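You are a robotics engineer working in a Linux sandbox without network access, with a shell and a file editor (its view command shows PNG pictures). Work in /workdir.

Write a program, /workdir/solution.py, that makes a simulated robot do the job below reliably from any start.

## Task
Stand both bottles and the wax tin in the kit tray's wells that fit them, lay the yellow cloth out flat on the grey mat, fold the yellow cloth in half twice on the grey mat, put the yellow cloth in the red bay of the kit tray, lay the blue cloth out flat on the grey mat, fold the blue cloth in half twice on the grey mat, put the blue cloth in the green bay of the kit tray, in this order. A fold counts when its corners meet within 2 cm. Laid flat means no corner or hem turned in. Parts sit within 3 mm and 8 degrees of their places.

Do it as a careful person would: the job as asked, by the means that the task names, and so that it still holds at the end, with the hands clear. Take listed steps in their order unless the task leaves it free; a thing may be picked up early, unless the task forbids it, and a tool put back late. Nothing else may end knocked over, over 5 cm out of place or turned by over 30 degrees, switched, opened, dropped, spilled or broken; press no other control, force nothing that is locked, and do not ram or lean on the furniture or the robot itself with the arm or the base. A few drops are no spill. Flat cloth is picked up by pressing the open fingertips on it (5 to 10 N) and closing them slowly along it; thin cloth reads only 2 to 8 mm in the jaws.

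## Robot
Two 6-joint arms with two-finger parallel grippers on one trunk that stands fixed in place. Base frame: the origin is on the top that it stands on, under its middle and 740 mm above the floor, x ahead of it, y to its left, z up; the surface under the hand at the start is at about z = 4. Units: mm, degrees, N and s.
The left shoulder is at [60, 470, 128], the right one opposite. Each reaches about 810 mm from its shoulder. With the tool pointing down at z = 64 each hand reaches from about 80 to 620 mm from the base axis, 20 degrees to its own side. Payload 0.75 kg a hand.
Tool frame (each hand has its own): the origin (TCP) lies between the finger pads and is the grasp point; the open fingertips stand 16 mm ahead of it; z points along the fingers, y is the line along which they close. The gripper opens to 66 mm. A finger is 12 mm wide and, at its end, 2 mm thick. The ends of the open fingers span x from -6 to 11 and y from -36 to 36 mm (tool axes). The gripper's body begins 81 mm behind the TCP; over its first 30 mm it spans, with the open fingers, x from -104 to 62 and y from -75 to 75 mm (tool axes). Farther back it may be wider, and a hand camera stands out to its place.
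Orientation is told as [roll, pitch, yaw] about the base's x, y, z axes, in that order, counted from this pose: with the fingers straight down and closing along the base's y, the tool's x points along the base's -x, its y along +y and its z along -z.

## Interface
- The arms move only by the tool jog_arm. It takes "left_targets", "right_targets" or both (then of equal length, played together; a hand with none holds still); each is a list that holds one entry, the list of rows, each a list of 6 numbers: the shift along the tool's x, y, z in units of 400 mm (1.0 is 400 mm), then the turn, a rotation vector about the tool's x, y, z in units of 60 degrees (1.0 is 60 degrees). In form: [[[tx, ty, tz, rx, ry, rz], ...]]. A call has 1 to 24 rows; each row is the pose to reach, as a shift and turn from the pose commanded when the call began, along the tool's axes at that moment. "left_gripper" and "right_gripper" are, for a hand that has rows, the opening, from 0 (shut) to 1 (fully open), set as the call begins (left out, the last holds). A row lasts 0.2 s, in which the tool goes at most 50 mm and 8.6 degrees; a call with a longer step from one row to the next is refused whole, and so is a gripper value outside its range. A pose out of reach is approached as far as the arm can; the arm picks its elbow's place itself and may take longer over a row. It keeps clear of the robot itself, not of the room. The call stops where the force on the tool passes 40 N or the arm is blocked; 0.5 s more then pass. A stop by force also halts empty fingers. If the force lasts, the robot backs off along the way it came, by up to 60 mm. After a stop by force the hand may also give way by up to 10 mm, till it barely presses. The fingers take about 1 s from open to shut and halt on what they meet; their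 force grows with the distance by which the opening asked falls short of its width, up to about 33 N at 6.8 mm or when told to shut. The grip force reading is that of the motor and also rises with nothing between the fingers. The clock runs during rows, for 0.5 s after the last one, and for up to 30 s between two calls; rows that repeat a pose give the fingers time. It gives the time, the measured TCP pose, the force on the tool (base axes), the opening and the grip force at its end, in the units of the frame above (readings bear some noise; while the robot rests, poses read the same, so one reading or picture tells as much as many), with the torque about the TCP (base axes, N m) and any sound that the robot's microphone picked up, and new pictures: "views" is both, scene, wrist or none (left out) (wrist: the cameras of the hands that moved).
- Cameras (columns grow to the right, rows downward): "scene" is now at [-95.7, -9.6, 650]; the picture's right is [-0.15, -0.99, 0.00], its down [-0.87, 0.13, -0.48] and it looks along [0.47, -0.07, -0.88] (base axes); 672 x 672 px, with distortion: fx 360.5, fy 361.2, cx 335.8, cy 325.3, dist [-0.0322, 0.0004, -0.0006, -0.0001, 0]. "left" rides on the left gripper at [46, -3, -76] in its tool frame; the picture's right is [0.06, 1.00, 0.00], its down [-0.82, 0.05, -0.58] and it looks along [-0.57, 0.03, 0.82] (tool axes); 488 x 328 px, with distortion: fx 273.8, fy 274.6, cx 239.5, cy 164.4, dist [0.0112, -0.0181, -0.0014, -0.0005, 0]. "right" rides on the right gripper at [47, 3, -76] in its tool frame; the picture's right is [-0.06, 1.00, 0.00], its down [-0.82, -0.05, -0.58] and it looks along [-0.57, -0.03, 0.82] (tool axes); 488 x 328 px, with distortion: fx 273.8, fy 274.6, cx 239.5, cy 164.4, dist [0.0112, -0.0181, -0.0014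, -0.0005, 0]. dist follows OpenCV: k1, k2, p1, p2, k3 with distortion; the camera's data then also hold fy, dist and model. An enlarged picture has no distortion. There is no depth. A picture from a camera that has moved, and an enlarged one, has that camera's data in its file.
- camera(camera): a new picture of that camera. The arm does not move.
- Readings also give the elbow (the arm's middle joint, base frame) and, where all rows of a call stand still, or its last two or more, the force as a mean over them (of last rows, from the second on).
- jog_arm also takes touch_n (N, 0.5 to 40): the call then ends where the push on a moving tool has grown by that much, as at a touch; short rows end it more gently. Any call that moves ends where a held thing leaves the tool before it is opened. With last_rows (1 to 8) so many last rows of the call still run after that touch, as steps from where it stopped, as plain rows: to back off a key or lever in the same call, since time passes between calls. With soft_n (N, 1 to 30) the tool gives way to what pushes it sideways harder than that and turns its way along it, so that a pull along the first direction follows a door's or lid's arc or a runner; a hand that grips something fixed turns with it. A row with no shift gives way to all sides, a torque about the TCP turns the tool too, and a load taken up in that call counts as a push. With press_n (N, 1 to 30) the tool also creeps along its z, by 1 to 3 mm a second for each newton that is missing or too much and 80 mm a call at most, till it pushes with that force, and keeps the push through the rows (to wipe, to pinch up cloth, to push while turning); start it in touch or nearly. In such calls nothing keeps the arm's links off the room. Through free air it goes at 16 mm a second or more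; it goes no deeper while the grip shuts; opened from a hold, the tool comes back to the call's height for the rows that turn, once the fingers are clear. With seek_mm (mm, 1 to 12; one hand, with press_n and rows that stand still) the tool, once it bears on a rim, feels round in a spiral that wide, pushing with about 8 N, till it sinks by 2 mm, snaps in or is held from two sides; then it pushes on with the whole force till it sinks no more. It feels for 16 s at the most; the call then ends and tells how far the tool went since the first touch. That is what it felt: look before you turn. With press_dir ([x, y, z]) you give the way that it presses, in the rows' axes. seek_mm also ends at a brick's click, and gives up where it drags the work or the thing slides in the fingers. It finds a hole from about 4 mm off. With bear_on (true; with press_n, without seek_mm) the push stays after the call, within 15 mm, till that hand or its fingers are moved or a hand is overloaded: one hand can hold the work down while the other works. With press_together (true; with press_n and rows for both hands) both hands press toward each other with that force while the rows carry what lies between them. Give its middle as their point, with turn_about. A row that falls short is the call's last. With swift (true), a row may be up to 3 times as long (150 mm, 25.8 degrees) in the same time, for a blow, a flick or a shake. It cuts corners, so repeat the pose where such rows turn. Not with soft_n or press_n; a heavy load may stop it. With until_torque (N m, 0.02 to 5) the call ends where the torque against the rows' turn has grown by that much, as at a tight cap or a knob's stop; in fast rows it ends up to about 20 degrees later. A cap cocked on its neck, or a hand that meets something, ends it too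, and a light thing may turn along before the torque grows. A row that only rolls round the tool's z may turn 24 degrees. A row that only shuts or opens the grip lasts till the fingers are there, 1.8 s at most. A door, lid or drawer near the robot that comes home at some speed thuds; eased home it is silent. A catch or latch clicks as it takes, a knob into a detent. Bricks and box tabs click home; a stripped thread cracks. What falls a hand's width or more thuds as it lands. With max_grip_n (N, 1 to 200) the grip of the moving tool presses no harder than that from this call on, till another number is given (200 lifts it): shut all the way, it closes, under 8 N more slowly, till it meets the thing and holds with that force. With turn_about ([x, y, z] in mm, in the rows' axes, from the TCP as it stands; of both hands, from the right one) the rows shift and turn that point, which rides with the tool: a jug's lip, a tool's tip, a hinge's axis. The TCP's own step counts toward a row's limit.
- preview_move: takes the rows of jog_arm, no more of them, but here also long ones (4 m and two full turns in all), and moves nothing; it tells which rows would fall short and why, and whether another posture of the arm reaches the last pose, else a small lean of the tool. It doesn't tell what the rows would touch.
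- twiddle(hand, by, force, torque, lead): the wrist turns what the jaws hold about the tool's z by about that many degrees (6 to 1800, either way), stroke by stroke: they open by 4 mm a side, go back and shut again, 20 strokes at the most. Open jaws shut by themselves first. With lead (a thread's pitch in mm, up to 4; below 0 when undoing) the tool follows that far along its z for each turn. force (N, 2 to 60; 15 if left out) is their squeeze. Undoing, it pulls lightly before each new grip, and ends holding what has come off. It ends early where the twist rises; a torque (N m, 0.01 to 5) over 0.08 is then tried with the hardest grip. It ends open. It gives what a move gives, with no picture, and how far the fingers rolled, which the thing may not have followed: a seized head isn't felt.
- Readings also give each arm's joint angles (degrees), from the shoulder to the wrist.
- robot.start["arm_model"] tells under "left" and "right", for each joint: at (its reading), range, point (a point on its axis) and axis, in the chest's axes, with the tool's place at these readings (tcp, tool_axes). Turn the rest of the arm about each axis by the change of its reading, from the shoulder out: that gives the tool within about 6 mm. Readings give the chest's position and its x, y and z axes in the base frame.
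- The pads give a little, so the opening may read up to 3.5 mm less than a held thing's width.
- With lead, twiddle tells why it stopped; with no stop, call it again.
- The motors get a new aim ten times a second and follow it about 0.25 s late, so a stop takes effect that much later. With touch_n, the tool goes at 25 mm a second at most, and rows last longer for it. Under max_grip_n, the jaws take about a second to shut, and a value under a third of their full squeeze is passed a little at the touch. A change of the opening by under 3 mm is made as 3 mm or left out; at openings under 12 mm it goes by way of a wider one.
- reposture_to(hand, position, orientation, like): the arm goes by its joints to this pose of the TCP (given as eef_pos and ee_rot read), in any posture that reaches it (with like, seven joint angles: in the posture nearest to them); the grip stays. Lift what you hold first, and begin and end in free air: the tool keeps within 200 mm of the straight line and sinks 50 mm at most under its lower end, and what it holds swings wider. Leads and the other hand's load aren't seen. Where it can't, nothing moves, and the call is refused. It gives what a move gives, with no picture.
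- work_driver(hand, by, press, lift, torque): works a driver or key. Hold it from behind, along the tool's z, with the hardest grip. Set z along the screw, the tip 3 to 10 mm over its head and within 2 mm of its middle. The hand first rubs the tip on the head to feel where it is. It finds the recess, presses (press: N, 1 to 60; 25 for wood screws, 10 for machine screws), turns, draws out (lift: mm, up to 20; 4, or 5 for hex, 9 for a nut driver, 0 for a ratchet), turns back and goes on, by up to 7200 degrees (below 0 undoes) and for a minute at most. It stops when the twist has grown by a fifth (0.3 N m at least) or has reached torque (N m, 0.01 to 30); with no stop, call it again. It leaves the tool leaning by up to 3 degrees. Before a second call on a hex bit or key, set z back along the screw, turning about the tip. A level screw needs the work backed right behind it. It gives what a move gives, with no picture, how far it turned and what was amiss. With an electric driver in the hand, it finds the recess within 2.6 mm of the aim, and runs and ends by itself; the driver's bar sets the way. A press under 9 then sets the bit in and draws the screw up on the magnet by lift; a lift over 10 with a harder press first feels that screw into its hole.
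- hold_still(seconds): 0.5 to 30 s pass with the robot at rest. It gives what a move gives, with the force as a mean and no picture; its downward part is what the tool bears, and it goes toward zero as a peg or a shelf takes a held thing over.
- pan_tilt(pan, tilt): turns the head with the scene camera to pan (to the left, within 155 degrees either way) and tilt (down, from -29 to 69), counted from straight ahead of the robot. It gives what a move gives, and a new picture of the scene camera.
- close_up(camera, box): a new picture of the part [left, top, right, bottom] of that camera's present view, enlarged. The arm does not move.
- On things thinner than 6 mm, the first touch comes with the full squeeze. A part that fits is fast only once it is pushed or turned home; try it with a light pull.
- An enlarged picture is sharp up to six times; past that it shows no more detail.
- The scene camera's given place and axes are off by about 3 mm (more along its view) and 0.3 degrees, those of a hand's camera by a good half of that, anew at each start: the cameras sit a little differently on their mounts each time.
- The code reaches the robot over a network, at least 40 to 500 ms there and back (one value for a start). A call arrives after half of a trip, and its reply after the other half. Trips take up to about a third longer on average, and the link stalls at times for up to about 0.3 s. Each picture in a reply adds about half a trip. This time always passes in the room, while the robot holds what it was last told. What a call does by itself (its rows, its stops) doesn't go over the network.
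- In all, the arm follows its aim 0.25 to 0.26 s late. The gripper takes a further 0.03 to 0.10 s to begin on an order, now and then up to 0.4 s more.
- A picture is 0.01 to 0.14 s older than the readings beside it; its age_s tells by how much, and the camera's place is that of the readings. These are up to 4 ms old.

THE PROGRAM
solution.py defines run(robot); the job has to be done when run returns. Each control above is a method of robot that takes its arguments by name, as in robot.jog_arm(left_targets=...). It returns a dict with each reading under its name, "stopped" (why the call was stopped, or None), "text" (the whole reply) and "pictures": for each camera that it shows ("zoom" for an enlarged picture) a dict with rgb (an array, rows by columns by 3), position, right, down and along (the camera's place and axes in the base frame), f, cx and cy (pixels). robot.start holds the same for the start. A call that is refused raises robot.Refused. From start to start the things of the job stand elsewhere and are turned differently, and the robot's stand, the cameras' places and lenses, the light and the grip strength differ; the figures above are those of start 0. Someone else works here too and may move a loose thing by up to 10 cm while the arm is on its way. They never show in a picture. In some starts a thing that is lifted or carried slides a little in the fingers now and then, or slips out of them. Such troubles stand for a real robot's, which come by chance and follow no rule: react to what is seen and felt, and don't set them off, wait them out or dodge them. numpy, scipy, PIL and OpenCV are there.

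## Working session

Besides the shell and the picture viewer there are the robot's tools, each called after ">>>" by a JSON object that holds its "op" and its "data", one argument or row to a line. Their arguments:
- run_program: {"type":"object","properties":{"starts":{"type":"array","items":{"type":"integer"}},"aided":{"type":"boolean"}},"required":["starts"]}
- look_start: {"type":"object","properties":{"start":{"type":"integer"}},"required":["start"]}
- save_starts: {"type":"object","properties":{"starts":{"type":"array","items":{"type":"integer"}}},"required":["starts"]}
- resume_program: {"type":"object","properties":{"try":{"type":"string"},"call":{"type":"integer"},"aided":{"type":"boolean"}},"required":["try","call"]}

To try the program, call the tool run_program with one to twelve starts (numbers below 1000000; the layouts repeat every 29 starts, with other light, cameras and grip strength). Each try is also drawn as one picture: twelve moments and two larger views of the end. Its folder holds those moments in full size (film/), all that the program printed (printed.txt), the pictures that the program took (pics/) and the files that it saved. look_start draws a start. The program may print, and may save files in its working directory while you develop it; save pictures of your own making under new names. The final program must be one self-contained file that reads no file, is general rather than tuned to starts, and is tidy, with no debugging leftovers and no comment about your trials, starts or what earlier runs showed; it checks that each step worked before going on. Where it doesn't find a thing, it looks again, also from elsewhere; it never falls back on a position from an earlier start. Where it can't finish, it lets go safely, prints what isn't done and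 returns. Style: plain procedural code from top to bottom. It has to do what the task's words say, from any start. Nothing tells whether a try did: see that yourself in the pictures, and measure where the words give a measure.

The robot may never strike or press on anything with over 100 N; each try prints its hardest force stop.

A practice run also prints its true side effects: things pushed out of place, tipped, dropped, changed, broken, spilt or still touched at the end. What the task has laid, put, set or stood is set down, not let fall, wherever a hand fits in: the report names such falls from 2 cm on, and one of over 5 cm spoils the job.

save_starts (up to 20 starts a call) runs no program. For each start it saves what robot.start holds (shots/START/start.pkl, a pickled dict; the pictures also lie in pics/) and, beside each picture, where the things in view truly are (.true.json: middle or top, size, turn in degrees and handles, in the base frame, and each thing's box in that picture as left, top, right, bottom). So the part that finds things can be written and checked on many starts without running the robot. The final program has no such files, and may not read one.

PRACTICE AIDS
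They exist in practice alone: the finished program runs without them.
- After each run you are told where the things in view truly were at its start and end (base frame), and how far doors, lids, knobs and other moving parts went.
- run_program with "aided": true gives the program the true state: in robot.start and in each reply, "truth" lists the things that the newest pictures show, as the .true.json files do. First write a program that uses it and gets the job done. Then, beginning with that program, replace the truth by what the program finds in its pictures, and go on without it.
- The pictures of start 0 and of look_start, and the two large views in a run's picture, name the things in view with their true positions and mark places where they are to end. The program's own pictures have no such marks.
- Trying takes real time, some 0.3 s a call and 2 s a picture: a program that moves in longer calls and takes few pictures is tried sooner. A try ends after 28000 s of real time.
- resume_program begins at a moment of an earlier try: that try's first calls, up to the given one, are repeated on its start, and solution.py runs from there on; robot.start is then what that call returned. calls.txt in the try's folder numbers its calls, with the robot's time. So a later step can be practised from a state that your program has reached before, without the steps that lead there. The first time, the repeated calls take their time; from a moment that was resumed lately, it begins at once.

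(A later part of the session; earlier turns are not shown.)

View /workdir/view/a.png

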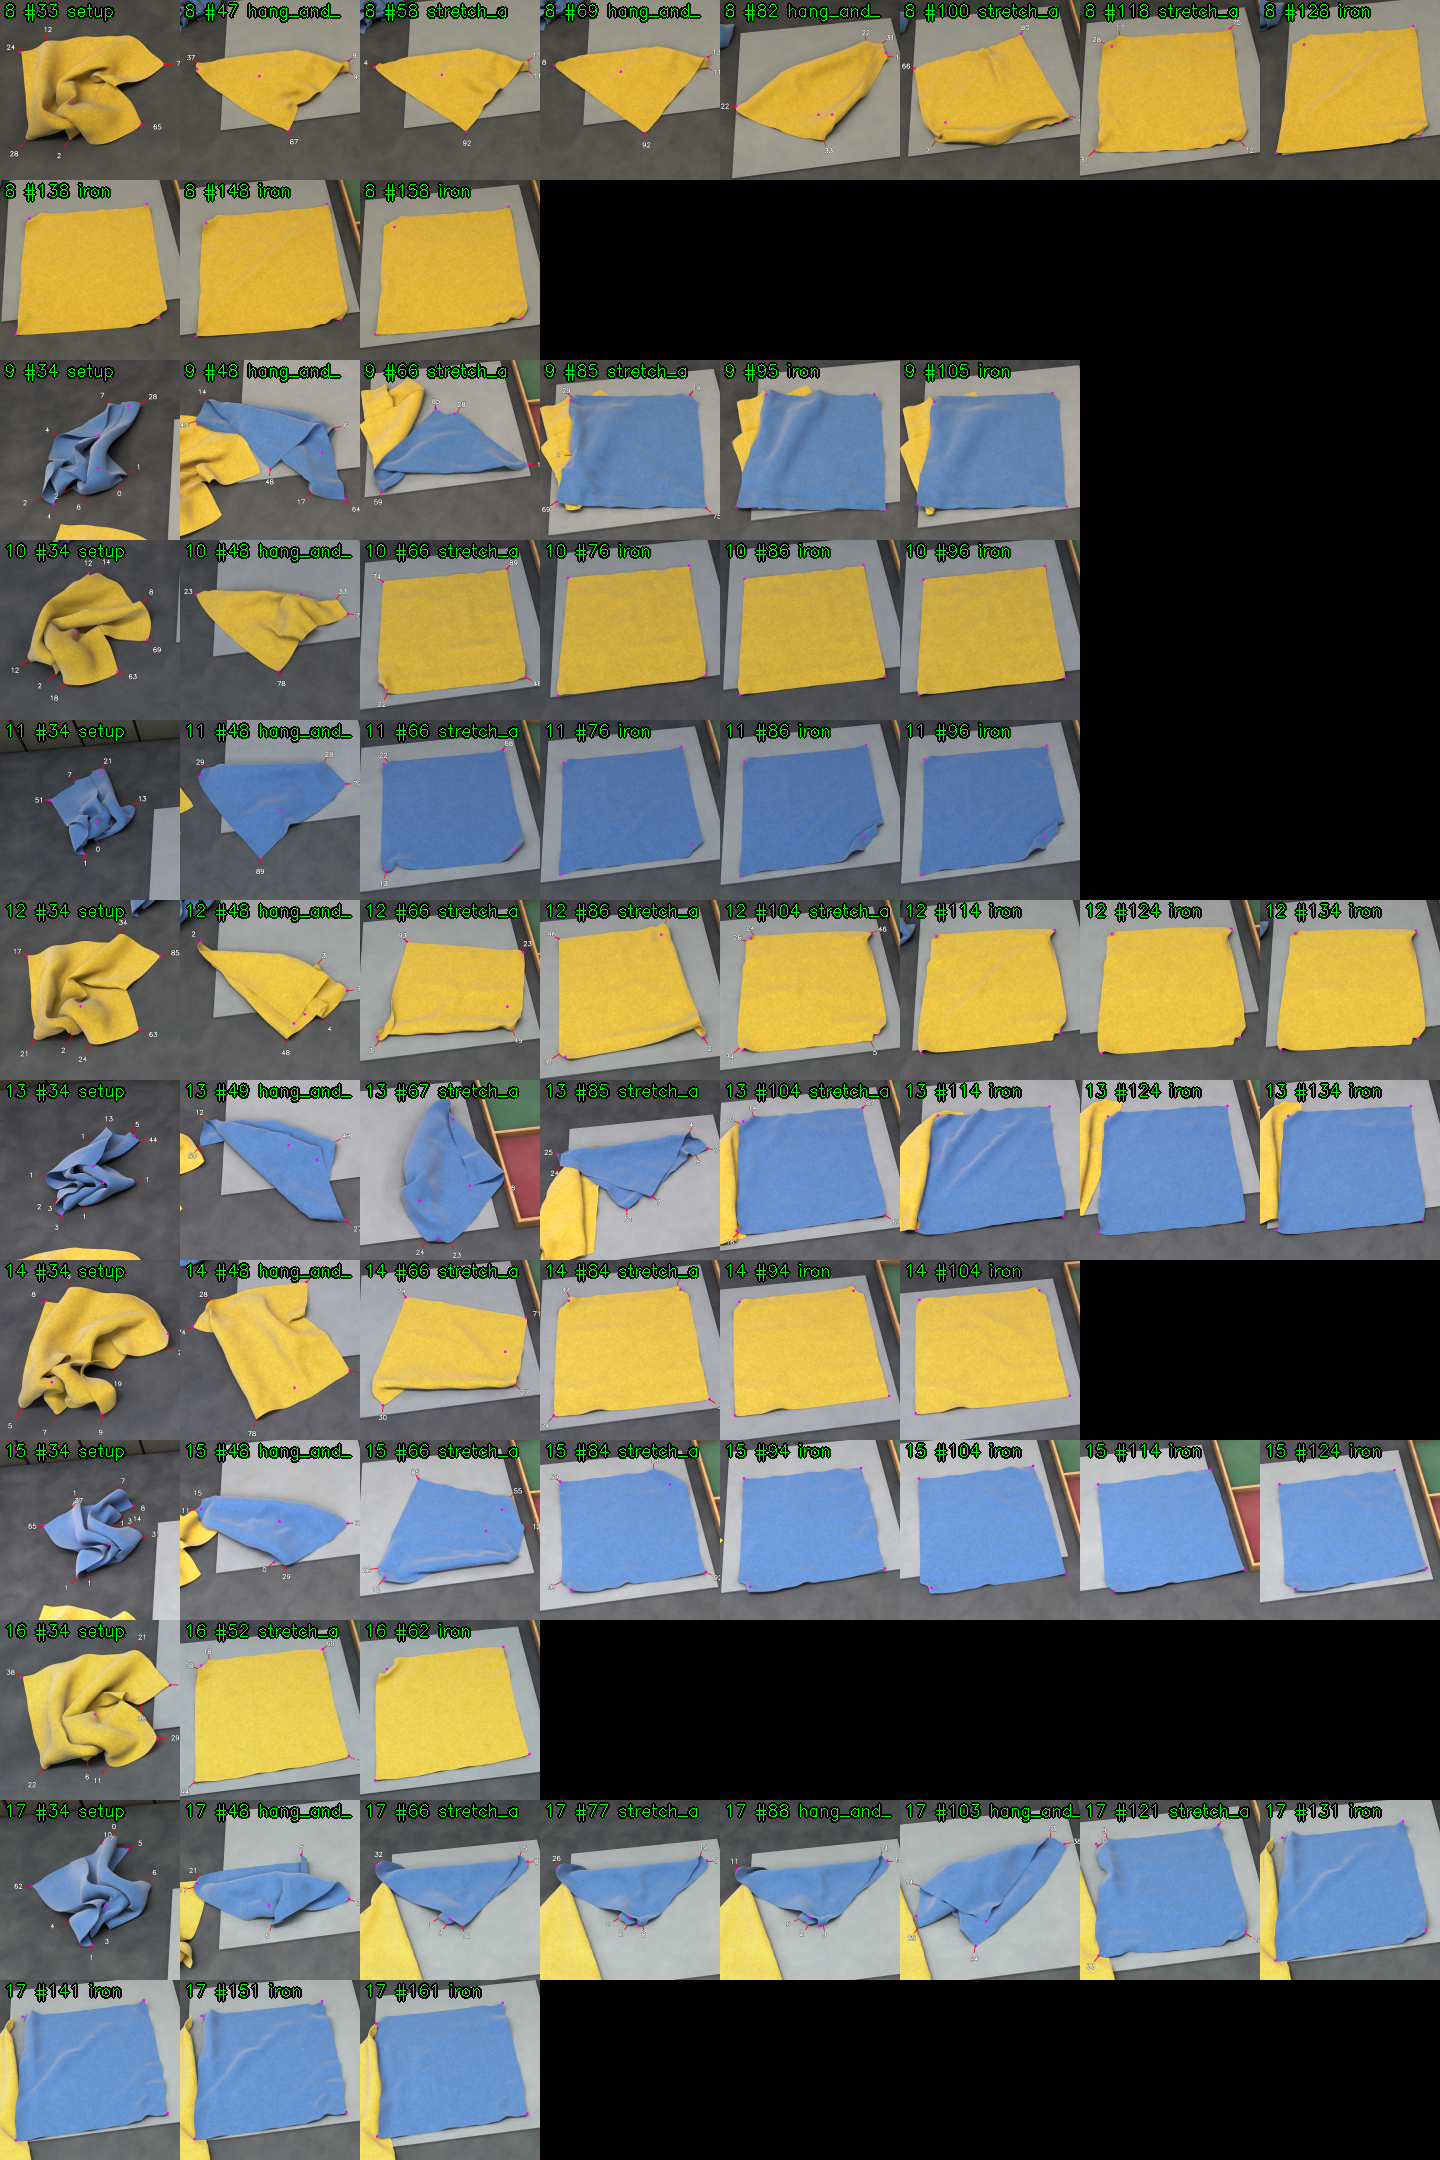

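```bash
cd /workdir; ls; ls src dev; wc -l src/*.py; cat src/p1_base.py
```

```text
dev
pics
runs
shots
solution.py
src
start0
view
dev:
build.sh
cal.pkl
check.py
common.py
e1.py
e10.py
e11.py
e2.py
e3.py
e4.py
e5.py
e6.py
e7.py
e8.py
e9.py
edge.py
f.py
fr.py
g.sh
geo.py
harness.py
it.py
keys.py
kin0.py
lib0.py
load.py
m.py
mont.py
pin.py
plot.py
q.py
resume.py
rs.py
s.py
sh.py
src_013
t1.py
t10.py
t11.py
t12.py
t13.py
t14.py
t15.py
t16.py
t17.py
t18.py
t2.py
t3.py
t4.py
t5.py
t6.py
t7.py
t8.py
t9.py
tips.py
tr.py
w.py
z.py

src:
p1_base.py
p2_sight.py
p3_items.py
p4_cloth.py
p5_hold.py
p6_spread.py
p7_fold.py
  278 src/p1_base.py
  338 src/p2_sight.py
  327 src/p3_items.py
  116 src/p4_cloth.py
  145 src/p5_hold.py
  164 src/p6_spread.py
  112 src/p7_fold.py
 1480 total
"""Stock the care kit: stand the bottles and the tin in their wells, then spread, fold and stow both cloths.

Lengths are in mm and angles in degrees. A hand's pose is [x, y, z, yaw, lean x, lean y]: the place of the
TCP, the heading that its camera faces, and the way that the fingers lean from straight down.
"""
import cv2
import numpy as np
from scipy.ndimage import gaussian_filter1d, minimum_filter1d
from scipy.optimize import least_squares
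from scipy.spatial.transform import Rotation

HANDS = ("left", "right")
SIDE = {"left": 1.0, "right": -1.0}
FINGERS_DOWN = np.diag([-1.0, 1.0, -1.0])
REAL_JOINTS = [0, 1, 3, 4, 5, 6]
FULL_GAP = 66.0
TIP = 16.0

state = {}


class GiveUp(Exception):
    """A step cannot be finished."""


# ---------------------------------------------------------------- geometry

def wrap(angle, period=360.0):
    return (angle + period / 2) % period - period / 2


def unit(vector):
    return np.asarray(vector, float) / max(np.linalg.norm(vector), 1e-9)


def heading(vector):
    return np.degrees(np.arctan2(vector[1], vector[0]))


def toward(angle):
    return np.array([np.cos(np.radians(angle)), np.sin(np.radians(angle))])


def distance(a, b):
    return np.linalg.norm(np.asarray(a, float)[:2] - np.asarray(b, float)[:2])


def turn_y(angle):
    c, s = toward(angle)
    return np.array([[c, 0, s], [0, 1, 0], [-s, 0, c]])


def turn_z(angle):
    c, s = toward(angle)
    return np.array([[c, -s, 0], [s, c, 0], [0, 0, 1]])


def turn_by(vector):
    return Rotation.from_rotvec(np.radians(vector)).as_matrix()


def pose(place, z, yaw=0.0, lean=(0.0, 0.0)):
    return np.array([place[0], place[1], z, yaw, lean[0], lean[1]], float)


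def shifted(p, by):
    return p + np.r_[by, np.zeros(6 - len(by))]


def at_height(p, z):
    return np.r_[p[:2], z, p[3:]]


def axes_of(p):
    return turn_by([p[5], -p[4], 0]) @ turn_z(p[3]) @ FINGERS_DOWN


# ---------------------------------------------------------------- kinematics

def arm_from_model(start, hand):
    """Link lengths of an arm. Its errors (joint zeros, seat, camera mount) are found by calibrate_hand."""
    model = start["arm_model"][hand]
    points = np.array(model["point"])
    upper = points[3] - points[1]
    return {"shoulder": points[1] + start["chest position"],
            "upper": np.linalg.norm(upper),
            "crook": heading([upper[2], upper[:2] @ toward(-SIDE[hand] * model["at"][0])]) - model["at"][1],
            "fore": np.linalg.norm(points[5] - points[3]),
            "hand": np.linalg.norm(np.array(model["tcp"]) - points[5]),
            "range": np.array(model["range"])[REAL_JOINTS],
            "errors": np.zeros(17)}


def forward(hand, q):
    """Place and axes of the tool that the joint angles q stand for."""
    arm, s = state["arm"][hand], -SIDE[hand]
    waist = turn_z(s * q[0])
    fore = waist @ turn_y(q[1] + q[2])
    axes = fore @ turn_z(s * q[3]) @ turn_y(q[4]) @ turn_z(s * q[5])
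    elbow = arm["shoulder"] + arm["upper"] * (waist @ turn_y(q[1] + arm["crook"]))[:, 2]
    return elbow + arm["fore"] * fore[:, 2] + arm["hand"] * axes[:, 2], axes


def inverse(hand, place, axes):
    """Joint angles (elbow up) for a tool pose, and by how much the wrist is within the arm's reach."""
    arm, s = state["arm"][hand], -SIDE[hand]
    wrist = place - arm["hand"] * axes[:, 2] - arm["shoulder"]
    a, b, far = arm["upper"], arm["fore"], np.linalg.norm(wrist)
    slope = np.degrees(np.arccos(wrist[2] / far))
    upper = slope - np.degrees(np.arccos(np.clip((a * a + far * far - b * b) / (2 * a * far), -1, 1)))
    fore = slope + np.degrees(np.arccos(np.clip((b * b + far * far - a * a) / (2 * b * far), -1, 1)))
    rest = (turn_z(heading(wrist)) @ turn_y(fore)).T @ axes
    q = [s * heading(wrist), upper - arm["crook"], fore - upper + arm["crook"], s * heading(rest[:, 2]),
         np.degrees(np.arccos(np.clip(rest[2, 2], -1, 1))), s * heading([-rest[2, 0], rest[2, 1]])]
    return np.array(q), a + b - far


def true_tool(hand, q, errors=None):
    """Where the tool truly is when the joints read q."""
    arm = state["arm"][hand]
    errors = arm["errors"] if errors is None else errors
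    place, axes = forward(hand, q + errors[:6])
    seat = turn_by([errors[9], errors[10], 0])
    return arm["shoulder"] + errors[6:9] + seat @ (place - arm["shoulder"]), seat @ axes


def joints_for(hand, p):
    """The joint readings at which the tool truly has the pose p, and the reach that is left."""
    arm = state["arm"][hand]
    errors = arm["errors"]
    seat = turn_by([errors[9], errors[10], 0])
    place = arm["shoulder"] + seat.T @ (p[:3] - arm["shoulder"] - errors[6:9])
    q, spare = inverse(hand, place, seat.T @ axes_of(p))
    return q - errors[:6], spare


def reachable(hand, p, spare=10.0):
    q, left_over = joints_for(hand, p)
    limits = state["arm"][hand]["range"]
    return bool(left_over > spare and q[4] > 14 and abs(q[3]) < 95
                and np.all(q > limits[:, 0] + 4) and np.all(q < limits[:, 1] - 4))


def outward(hand, place):
    """Heading from the hand's shoulder to a place."""
    return heading(np.asarray(place)[:2] - state["arm"][hand]["shoulder"][:2])


def read_tool(hand):
    reply = state["reply"]
    axes = Rotation.from_euler("xyz", reply[hand + "_ee_rot"], degrees=True).as_matrix() @ FINGERS_DOWN
    return np.array(reply[hand + "_eef_pos"], float), axes


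def read_joints(hand):
    return inverse(hand, *read_tool(hand))[0]


def pose_at(hand, q):
    """The hand's true pose at the joint readings q."""
    place, axes = true_tool(hand, q)
    lean = unit(axes[:2, 2]) * np.degrees(np.arccos(np.clip(-axes[2, 2], -1, 1)))
    upright = turn_by([-lean[1], lean[0], 0]) @ axes
    return facing(hand, np.r_[place, heading(-upright[:, 0]), lean])


def facing(hand, p):
    """The same pose, with its yaw counted the way round that the wrist can turn."""
    out = outward(hand, p)
    return np.r_[p[:3], out + wrap(p[3] - out), p[4:]]


def where(hand):
    return pose_at(hand, read_joints(hand))


def gap(hand):
    return state["reply"][hand + "_finger_gap"]


# ---------------------------------------------------------------- motion

def resync(hand):
    """Count the next rows from where the hand has got to."""
    state["command"][hand] = read_tool(hand)
    state["aim"][hand] = where(hand)


def follow(paths, gaps=None, **options):
    """Play one pose a row for each hand in paths. Returns why the robot stopped early, or None."""
    views = options.pop("views", None)
    count = len(next(iter(paths.values())))
    for first in range(0, count, 24):
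        order, goals = dict(options), {}
        for hand, path in paths.items():
            place, axes = state["command"][hand]
            goals[hand] = [forward(hand, joints_for(hand, p)[0]) for p in path[first:first + 24]]
            order[hand + "_targets"] = [[
                np.r_[axes.T @ (to - place) / 400, Rotation.from_matrix(axes.T @ turn).as_rotvec(degrees=True) / 60]
                .round(6).tolist() for to, turn in goals[hand]]]
            if gaps and hand in gaps:
                order[hand + "_gripper"] = float(np.clip(gaps[hand] / FULL_GAP, 0, 1))
        if views and first + 24 >= count:
            order["views"] = views
        state["reply"] = state["robot"].jog_arm(**order)
        for hand, path in paths.items():
            state["command"][hand] = goals[hand][-1]
            state["aim"][hand] = np.array(path[first:first + 24][-1], float)
            if state["reply"]["stopped"] or "press_n" in options or "soft_n" in options:
                resync(hand)
        if state["reply"]["stopped"]:
            return state["reply"]["stopped"]
    return None


def rows_between(a, b, pace):
    turn = Rotation.from_matrix(axes_of(a).T @ axes_of(b)).magnitude()
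    turn = max(np.degrees(turn), np.hypot(b[3] - a[3], np.linalg.norm(b[4:] - a[4:])))
    return max(1, int(np.ceil(max(np.linalg.norm(b[:3] - a[:3]) / pace, turn / 6.5))))


def move(routes, pace=40.0, rest=0, gaps=None, **options):
    """Take each hand along straight lines through its poses, pace mm a row; the hands keep in step."""
    routes = {hand: np.vstack([state["aim"][hand], route]) for hand, route in routes.items()}
    paths = {hand: [] for hand in routes}
    for leg in range(len(next(iter(routes.values()))) - 1):
        rows = max(rows_between(route[leg], route[leg + 1], pace) for route in routes.values())
        for hand, route in routes.items():
            paths[hand] += list(np.linspace(route[leg], route[leg + 1], rows + 1)[1:])
    return follow({hand: path + path[-1:] * rest for hand, path in paths.items()}, gaps, **options)


def stay(hands, rows, gaps=None, **options):
    return follow({hand: [state["aim"][hand]] * rows for hand in hands}, gaps, **options)


def travel(goals, gaps=None, **options):
    """Swing the hands to their goals through free air, joint by joint and never lower than the ends."""
    ends = {hand: (joints_for(hand, state["aim"][hand])[0], joints_for(hand, goal)[0]) for hand, goal in goals.items()}
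    for rows in range(1, 100):
        paths = {hand: np.array([pose_at(hand, q) for q in np.linspace(*ends[hand], rows + 1)]) for hand in goals}
        for path in paths.values():
            path[:, 2] = np.maximum(path[:, 2], np.linspace(path[0, 2], path[-1, 2], rows + 1))
        if all(rows_between(a, b, 42) == 1 for path in paths.values() for a, b in zip(path, path[1:])):
            break
    return follow({hand: list(path[1:]) for hand, path in paths.items()}, gaps, **options)


def rest_pose(hand):
    place = state["arm"][hand]["shoulder"][:2] + [180, -30 * SIDE[hand]]
    return pose(place, 270, outward(hand, place))


def park(*hands):
    """Bring the hands out of the scene camera's way."""
    away = [hand for hand in hands if np.abs(state["aim"][hand] - rest_pose(hand)).max() > 5]
    if away:
        travel({hand: rest_pose(hand) for hand in away})


def wake(robot):
    start = robot.start
    state.clear()
    state.update(robot=robot, reply=start, command={}, aim={}, arm={hand: arm_from_model(start, hand) for hand in HANDS})
    state["mount"] = {hand: hand_view(hand, start["pictures"][hand])["mount"] for hand in HANDS}
    for hand in HANDS:
        resync(hand)


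def settle(goals, within=1.5, tries=2):
    """Correct the hands until their readings agree with the goals."""
    for _ in range(tries):
        off = {hand: goal for hand, goal in goals.items() if np.linalg.norm((goal - where(hand))[:3]) > within}
        if not off:
            return
        for hand in off:
            resync(hand)
        move(off)
```

```bash
cd /workdir; cat src/p4_cloth.py src/p5_hold.py
```

```text
# ---------------------------------------------------------------- seeing cloth

CLOTH_SIZE = {"yellow": 253.0, "blue": 253.0}


def region_mask(camera, corners):
    """The pixels that show the inside of a polygon."""
    border = np.vstack([np.linspace(a, b, 12) for a, b in zip(corners, np.roll(corners, -1, 0))])
    mask = np.zeros(camera["rgb"].shape[:2], np.uint8)
    return cv2.fillPoly(mask, [project(camera, border).round().astype(np.int32)], 1) > 0


def free_table():
    """The table to the left of the tray."""
    near, far = placed([[-TRAY_SIZE[0] / 2, TRAY_SIZE[1] / 2 + 4], [TRAY_SIZE[0] / 2, TRAY_SIZE[1] / 2 + 4]], state["tray"])
    return np.insert([[10, near[1]], near, far, [745, far[1]], [745, 560], [10, 560]], 2, 0, 1)


def cloth_mask(camera, colour, region):
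    _, hue, saturation, value = balanced(camera)
    if colour == "yellow":
        mask = (hue > 34) & (hue < 85) & (saturation > 0.24) & (value > 0.15)
    else:
        mask = (hue > 195) & (hue < 240) & (saturation > 0.22) & (value > 0.12)
    return biggest(opened(mask & region_mask(camera, region), 3))


def cloth_shape(camera, colour, z, region):
    """The cloth's outline at height z (anticlockwise, a point each mm), its area and its tips; None if unseen."""
    mask = cloth_mask(camera, colour, region)
    if mask.sum() < 300:
        return None
    contour = max(cv2.findContours(mask.astype(np.uint8), cv2.RETR_EXTERNAL, cv2.CHAIN_APPROX_NONE)[0], key=len)
    ring = on_plane(camera, gaussian_filter1d(contour[:, 0].astype(float), 1.2, axis=0, mode="wrap"), z)[:, :2]
    area = cv2.contourArea(ring.astype(np.float32), True)
    ring = ring[::1 if area > 0 else -1]
    ring = np.vstack([ring, ring[:1]])
    walked = np.r_[0, np.cumsum(np.linalg.norm(np.diff(ring, axis=0), axis=1))]
    outline = np.stack([np.interp(np.arange(walked[-1]), walked, ring[:, k]) for k in (0, 1)], 1)
    light = cv2.GaussianBlur(camera["rgb"].astype(np.float32).mean(2), (0, 0), 1.5)
    shape = {"outline": outline, "area": abs(area), "middle": on_plane(camera, np.argwhere(mask)[::7, ::-1], z).mean(0)[:2]}
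    shape["tips"] = find_tips(outline, lambda points: sample(light, project(camera, np.insert(points, 2, z, -1))))
    return shape


def fit_line(points):
    """A point on the best line through the points, its way from the first to the last, and the scatter."""
    middle = points.mean(0)
    _, spread, axes = np.linalg.svd(points - middle, full_matrices=False)
    return middle, axes[0] * np.sign(axes[0] @ (points[-1] - points[0])), spread[1] / np.sqrt(len(points))


def cross(a, b):
    return a[..., 0] * b[..., 1] - a[..., 1] * b[..., 0]


def crossing(first, second):
    return first[0] + first[1] * cross(second[0] - first[0], second[1]) / (cross(first[1], second[1]) + 1e-9)


def find_tips(outline, light_at):
    """The pointed places of an outline. Each is rated by how much it looks like a corner of one flat layer."""
    ahead, behind = np.roll(outline, -16, 0) - outline, np.roll(outline, 16, 0) - outline
    angles = np.degrees(np.arctan2(cross(ahead, behind), (ahead * behind).sum(1))) % 360
    tips = []
    for index in np.flatnonzero((angles == minimum_filter1d(angles, 25, mode="wrap")) & (angles < 140)):
        sides = [fit_line(outline.take(index + way * np.arange(5, 28), 0, mode="wrap")) for way in (1, -1)]
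        place, angle = outline[index], (heading(sides[1][1]) - heading(sides[0][1])) % 360
        blunt = distance(crossing(*sides), place)
        spokes = toward(heading(sides[0][1]) + angle * np.linspace(0.18, 0.82, 9)).T
        light = light_at(place + np.arange(9, 34, 2)[:, None, None] * spokes)
        uneven = np.std(light) / np.mean(light)
        flaws = [(angle - 90) / 16, max(blunt - 1.2, 0) / 1.6, (sides[0][2] + sides[1][2]) / 1.2, uneven / 0.05]
        tips.append({"place": place, "index": index, "angle": angle, "sides": [side[1] for side in sides], "flaws": flaws,
                     "inward": toward(heading(sides[0][1]) + angle / 2), "clean": 1 / (1 + np.sum(np.square(flaws)) / 2)})
    return tips


def quadrilateral(outline):
    """The corners (near left, near right, far right, far left) where the outline's four main sides cross."""
    corners = cv2.boxPoints(cv2.minAreaRect(outline.astype(np.float32))).astype(float)
    corners = corners[np.argsort([(heading(corner - corners.mean(0)) - 90) % 360 for corner in corners])]
    for band in (30, 12, 5):
        lines = []
        for a, b in zip(corners, np.roll(corners, -1, 0)):
            along, off = (outline - a) @ unit(b - a) / distance(a, b), cross(unit(b - a), outline - a)
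            near = np.flatnonzero((np.abs(along - 0.5) < 0.38) & (np.abs(off) < band))
            lines.append(fit_line(outline[near[np.argsort(along[near])]]) if len(near) > 20 else (a, unit(b - a)))
        corners = np.array([crossing(lines[k - 1], lines[k]) for k in range(4)])
    return corners


def squared_up(shape):
    """Add to a shape its quadrilateral, the sides' lengths, and how far the outline strays from corners and sides."""
    corners, outline = quadrilateral(shape["outline"]), shape["outline"]
    ends = list(zip(corners, np.roll(corners, -1, 0)))
    off = np.min([cross(unit(b - a), outline - a) for a, b in ends], 0)
    from_corners = np.linalg.norm(outline[:, None] - corners, axis=2)
    return dict(shape, corners=corners, sides=np.array([distance(a, b) for a, b in ends]), missing=from_corners.min(0),
                ragged=np.abs(off[from_corners.min(1) > 25]).max(initial=0))


def see_cloth(colour, lift=1.5):
    """The shape of a cloth that lies on the table, from an enlarged picture."""
    park(*HANDS)
    for _ in range(3):
        rough = cloth_shape(scene_picture(), colour, MAT_TOP, free_table())
        if rough:
            camera = scene_zoom(np.insert(rough["outline"], 2, MAT_TOP, 1))
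            shape = cloth_shape(camera, colour, surface(rough["middle"]) + lift, free_table())
            if shape and shape["area"] > 0.1 * CLOTH_SIZE[colour] ** 2:
                report(colour, squared_up(shape))
                return squared_up(shape)
    raise GiveUp(f"the {colour} cloth was not found")


# ---------------------------------------------------------------- holding cloth

HAND_BOXES = np.array([[[-20, -36, -45], [15, 36, 16]], [[-45, -62, -81], [68, 62, -45]],
                       [[-45, -75, -135], [68, 75, -81]], [[-122, -28, -150], [-45, 28, -81]],
                       [[-50, -50, -240], [50, 50, -135]]], float)
HAND_POINTS = np.vstack([np.stack(np.meshgrid(*np.linspace(*box, 4).T), -1).reshape(-1, 3) for box in HAND_BOXES])
OPTION = {}


def clearance(poses):
    """Room between the two grippers."""
    room = []
    for a, b in ((poses["left"], poses["right"]), (poses["right"], poses["left"])):
        points = ((HAND_POINTS @ axes_of(a).T + a[:3] - b[:3]) @ axes_of(b))[:, None]
        outside = np.maximum(np.maximum(HAND_BOXES[:, 0] - points, points - HAND_BOXES[:, 1]), 0)
        room.append(np.linalg.norm(outside, axis=2).min())
    return min(room)


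def surface(place):
    """Height of the top under a place: the mat or the table."""
    mat = state["mat"]
    local = turn_z(-mat[2])[:2, :2] @ (np.asarray(place)[:2] - mat[:2])
    return MAT_TOP if np.abs(local).max() < MAT_SIZE / 2 else 0.0


def tip_pose(point, yaw, lean=(0.0, 0.0)):
    """The pose whose fingertips are at point."""
    p = pose(point, point[2], yaw, lean)
    return shifted(p, -TIP * axes_of(p)[:, 2])


def tip_of(p):
    return p[:3] + TIP * axes_of(p)[:, 2]


def holding_pose(hand, point, yaw, least=0):
    """Fingertips at point, leaning away from the shoulder no more than the reach asks."""
    out = outward(hand, point)
    for lean in range(least, 76, 3):
        p = tip_pose(point, np.clip(yaw, out - 160, out + 160), lean * toward(out))
        if reachable(hand, p, 14):
            break
    return p


def holding_poses(points, yaws):
    """Poses for both hands, leaning apart as far as they need."""
    for least in range(0, 46, 5):
        poses = {hand: holding_pose(hand, points[hand], yaws[hand], least) for hand in HANDS}
        if clearance(poses) > 20:
            break
    return poses


def pinch_pose(hand, place, yaw, least=0):
    """Both fingertips level on the top at place, or None if that is out of reach."""
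    out = outward(hand, place)
    yaw = out + wrap(yaw - out)
    way = toward(yaw) * np.sign(toward(yaw) @ toward(out))
    for lean in range(least, 41, 4):
        slant = np.sin(np.radians(lean))
        p = tip_pose(np.r_[place[:2] + 12 * slant * way, surface(place) + 6 * slant], yaw, lean * way)
        if reachable(hand, p, 14) and reachable(hand, shifted(p, [0, 0, 70]), 4):
            return p
    return None


def laying_pose(hand, point, yaw, inward, slant):
    """Fingertips at point, slanting along inward, where the cloth lies, as far as the reach allows."""
    out = outward(hand, point)
    yaw = out + wrap(yaw - out)
    options = [(slant - roll + 0.8 * lean, roll * inward + lean * toward(out)) for roll in np.linspace(slant, 0, 4) for lean in range(0, 41, 4)]
    for _, lean in sorted(options, key=lambda option: option[0]):
        p = tip_pose(point, yaw, lean)
        if reachable(hand, p, 14) and (HAND_POINTS[64:] @ axes_of(p)[2]).min() + p[2] > TRAY_TOP + 6:
            return p
    return holding_pose(hand, point, yaw)


def press(hands, rows, gaps=None, force=5, **options):
    stay(hands, rows, gaps, press_n=force, **options)


def descend(poses, heights, **options):
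    """Come down over the poses by way of these heights, making up for the joints' lag on each leg."""
    for height in heights:
        for hand in poses:
            resync(hand)
        move({hand: shifted(p, [0, 0, height]) for hand, p in poses.items()}, pace=max(8, height * 1.5), **(options if height == heights[-1] else {}))


def pinch(poses, widths):
    """Press the open fingertips on the cloth and close them along it. True if each hand then holds cloth."""
    travel({hand: shifted(p, [0, 0, 70]) for hand, p in poses.items()}, widths)
    descend(poses, (32, 14, -2))
    press(poses, 3)
    state["pressed"] = {hand: where(hand) for hand in poses}
    press(poses, 2, dict.fromkeys(poses, 0), views=OPTION.get("views"))
    return holds(poses)


def holds(hands):
    return all(gap(hand) > 0.25 for hand in hands)


def rise(hands, by=80):
    move({hand: shifted(state["aim"][hand], [0, 0, by]) for hand in hands}, pace=20)


def let_go(hands):
    """Lower the hands to the top, open them and draw them up."""
    high = [hand for hand in hands if tip_of(where(hand))[2] > 20]
    if high:
        move({hand: holding_pose(hand, np.r_[tip_of(state["aim"][hand])[:2], 10], state["aim"][hand][3]) for hand in high}, pace=20)
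    stay(hands, 3, dict.fromkeys(hands, 24))
    rise(hands)


def jaw_line(p, inward):
    """The level direction along which the jaws close, counted the way that inward points."""
    line = unit(axes_of(p)[:2, 1])
    return line * np.sign(line @ inward)


def set_down(poses, inwards, stroke=20):
    """Bring the held edges down to their poses, open the jaws a little and stroke the edges flat outwards."""
    descend(poses, (8, 0))
    stay(poses, 1, dict.fromkeys(poses, 13))
    move({hand: shifted(state["aim"][hand], -stroke * jaw_line(p, inwards[hand])) for hand, p in poses.items()}, pace=7)
    press(poses, 1, force=3, views=OPTION.get("views"))
    rise(poses)


def pull_taut():
    """Draw the hands apart until the cloth between them is taut. Returns how far apart the fingertips then are."""
    for hand in ("left", "right", "left"):
        before = where(hand)
        apart = axes_of(state["aim"][hand]).T @ [0, SIDE[hand], 0]
        stay([hand], 14, press_n=2, press_dir=apart.round(4).tolist())
        if distance(before, where(hand)) < 25:
            break
    return distance(*[tip_of(where(hand)) for hand in HANDS])
```

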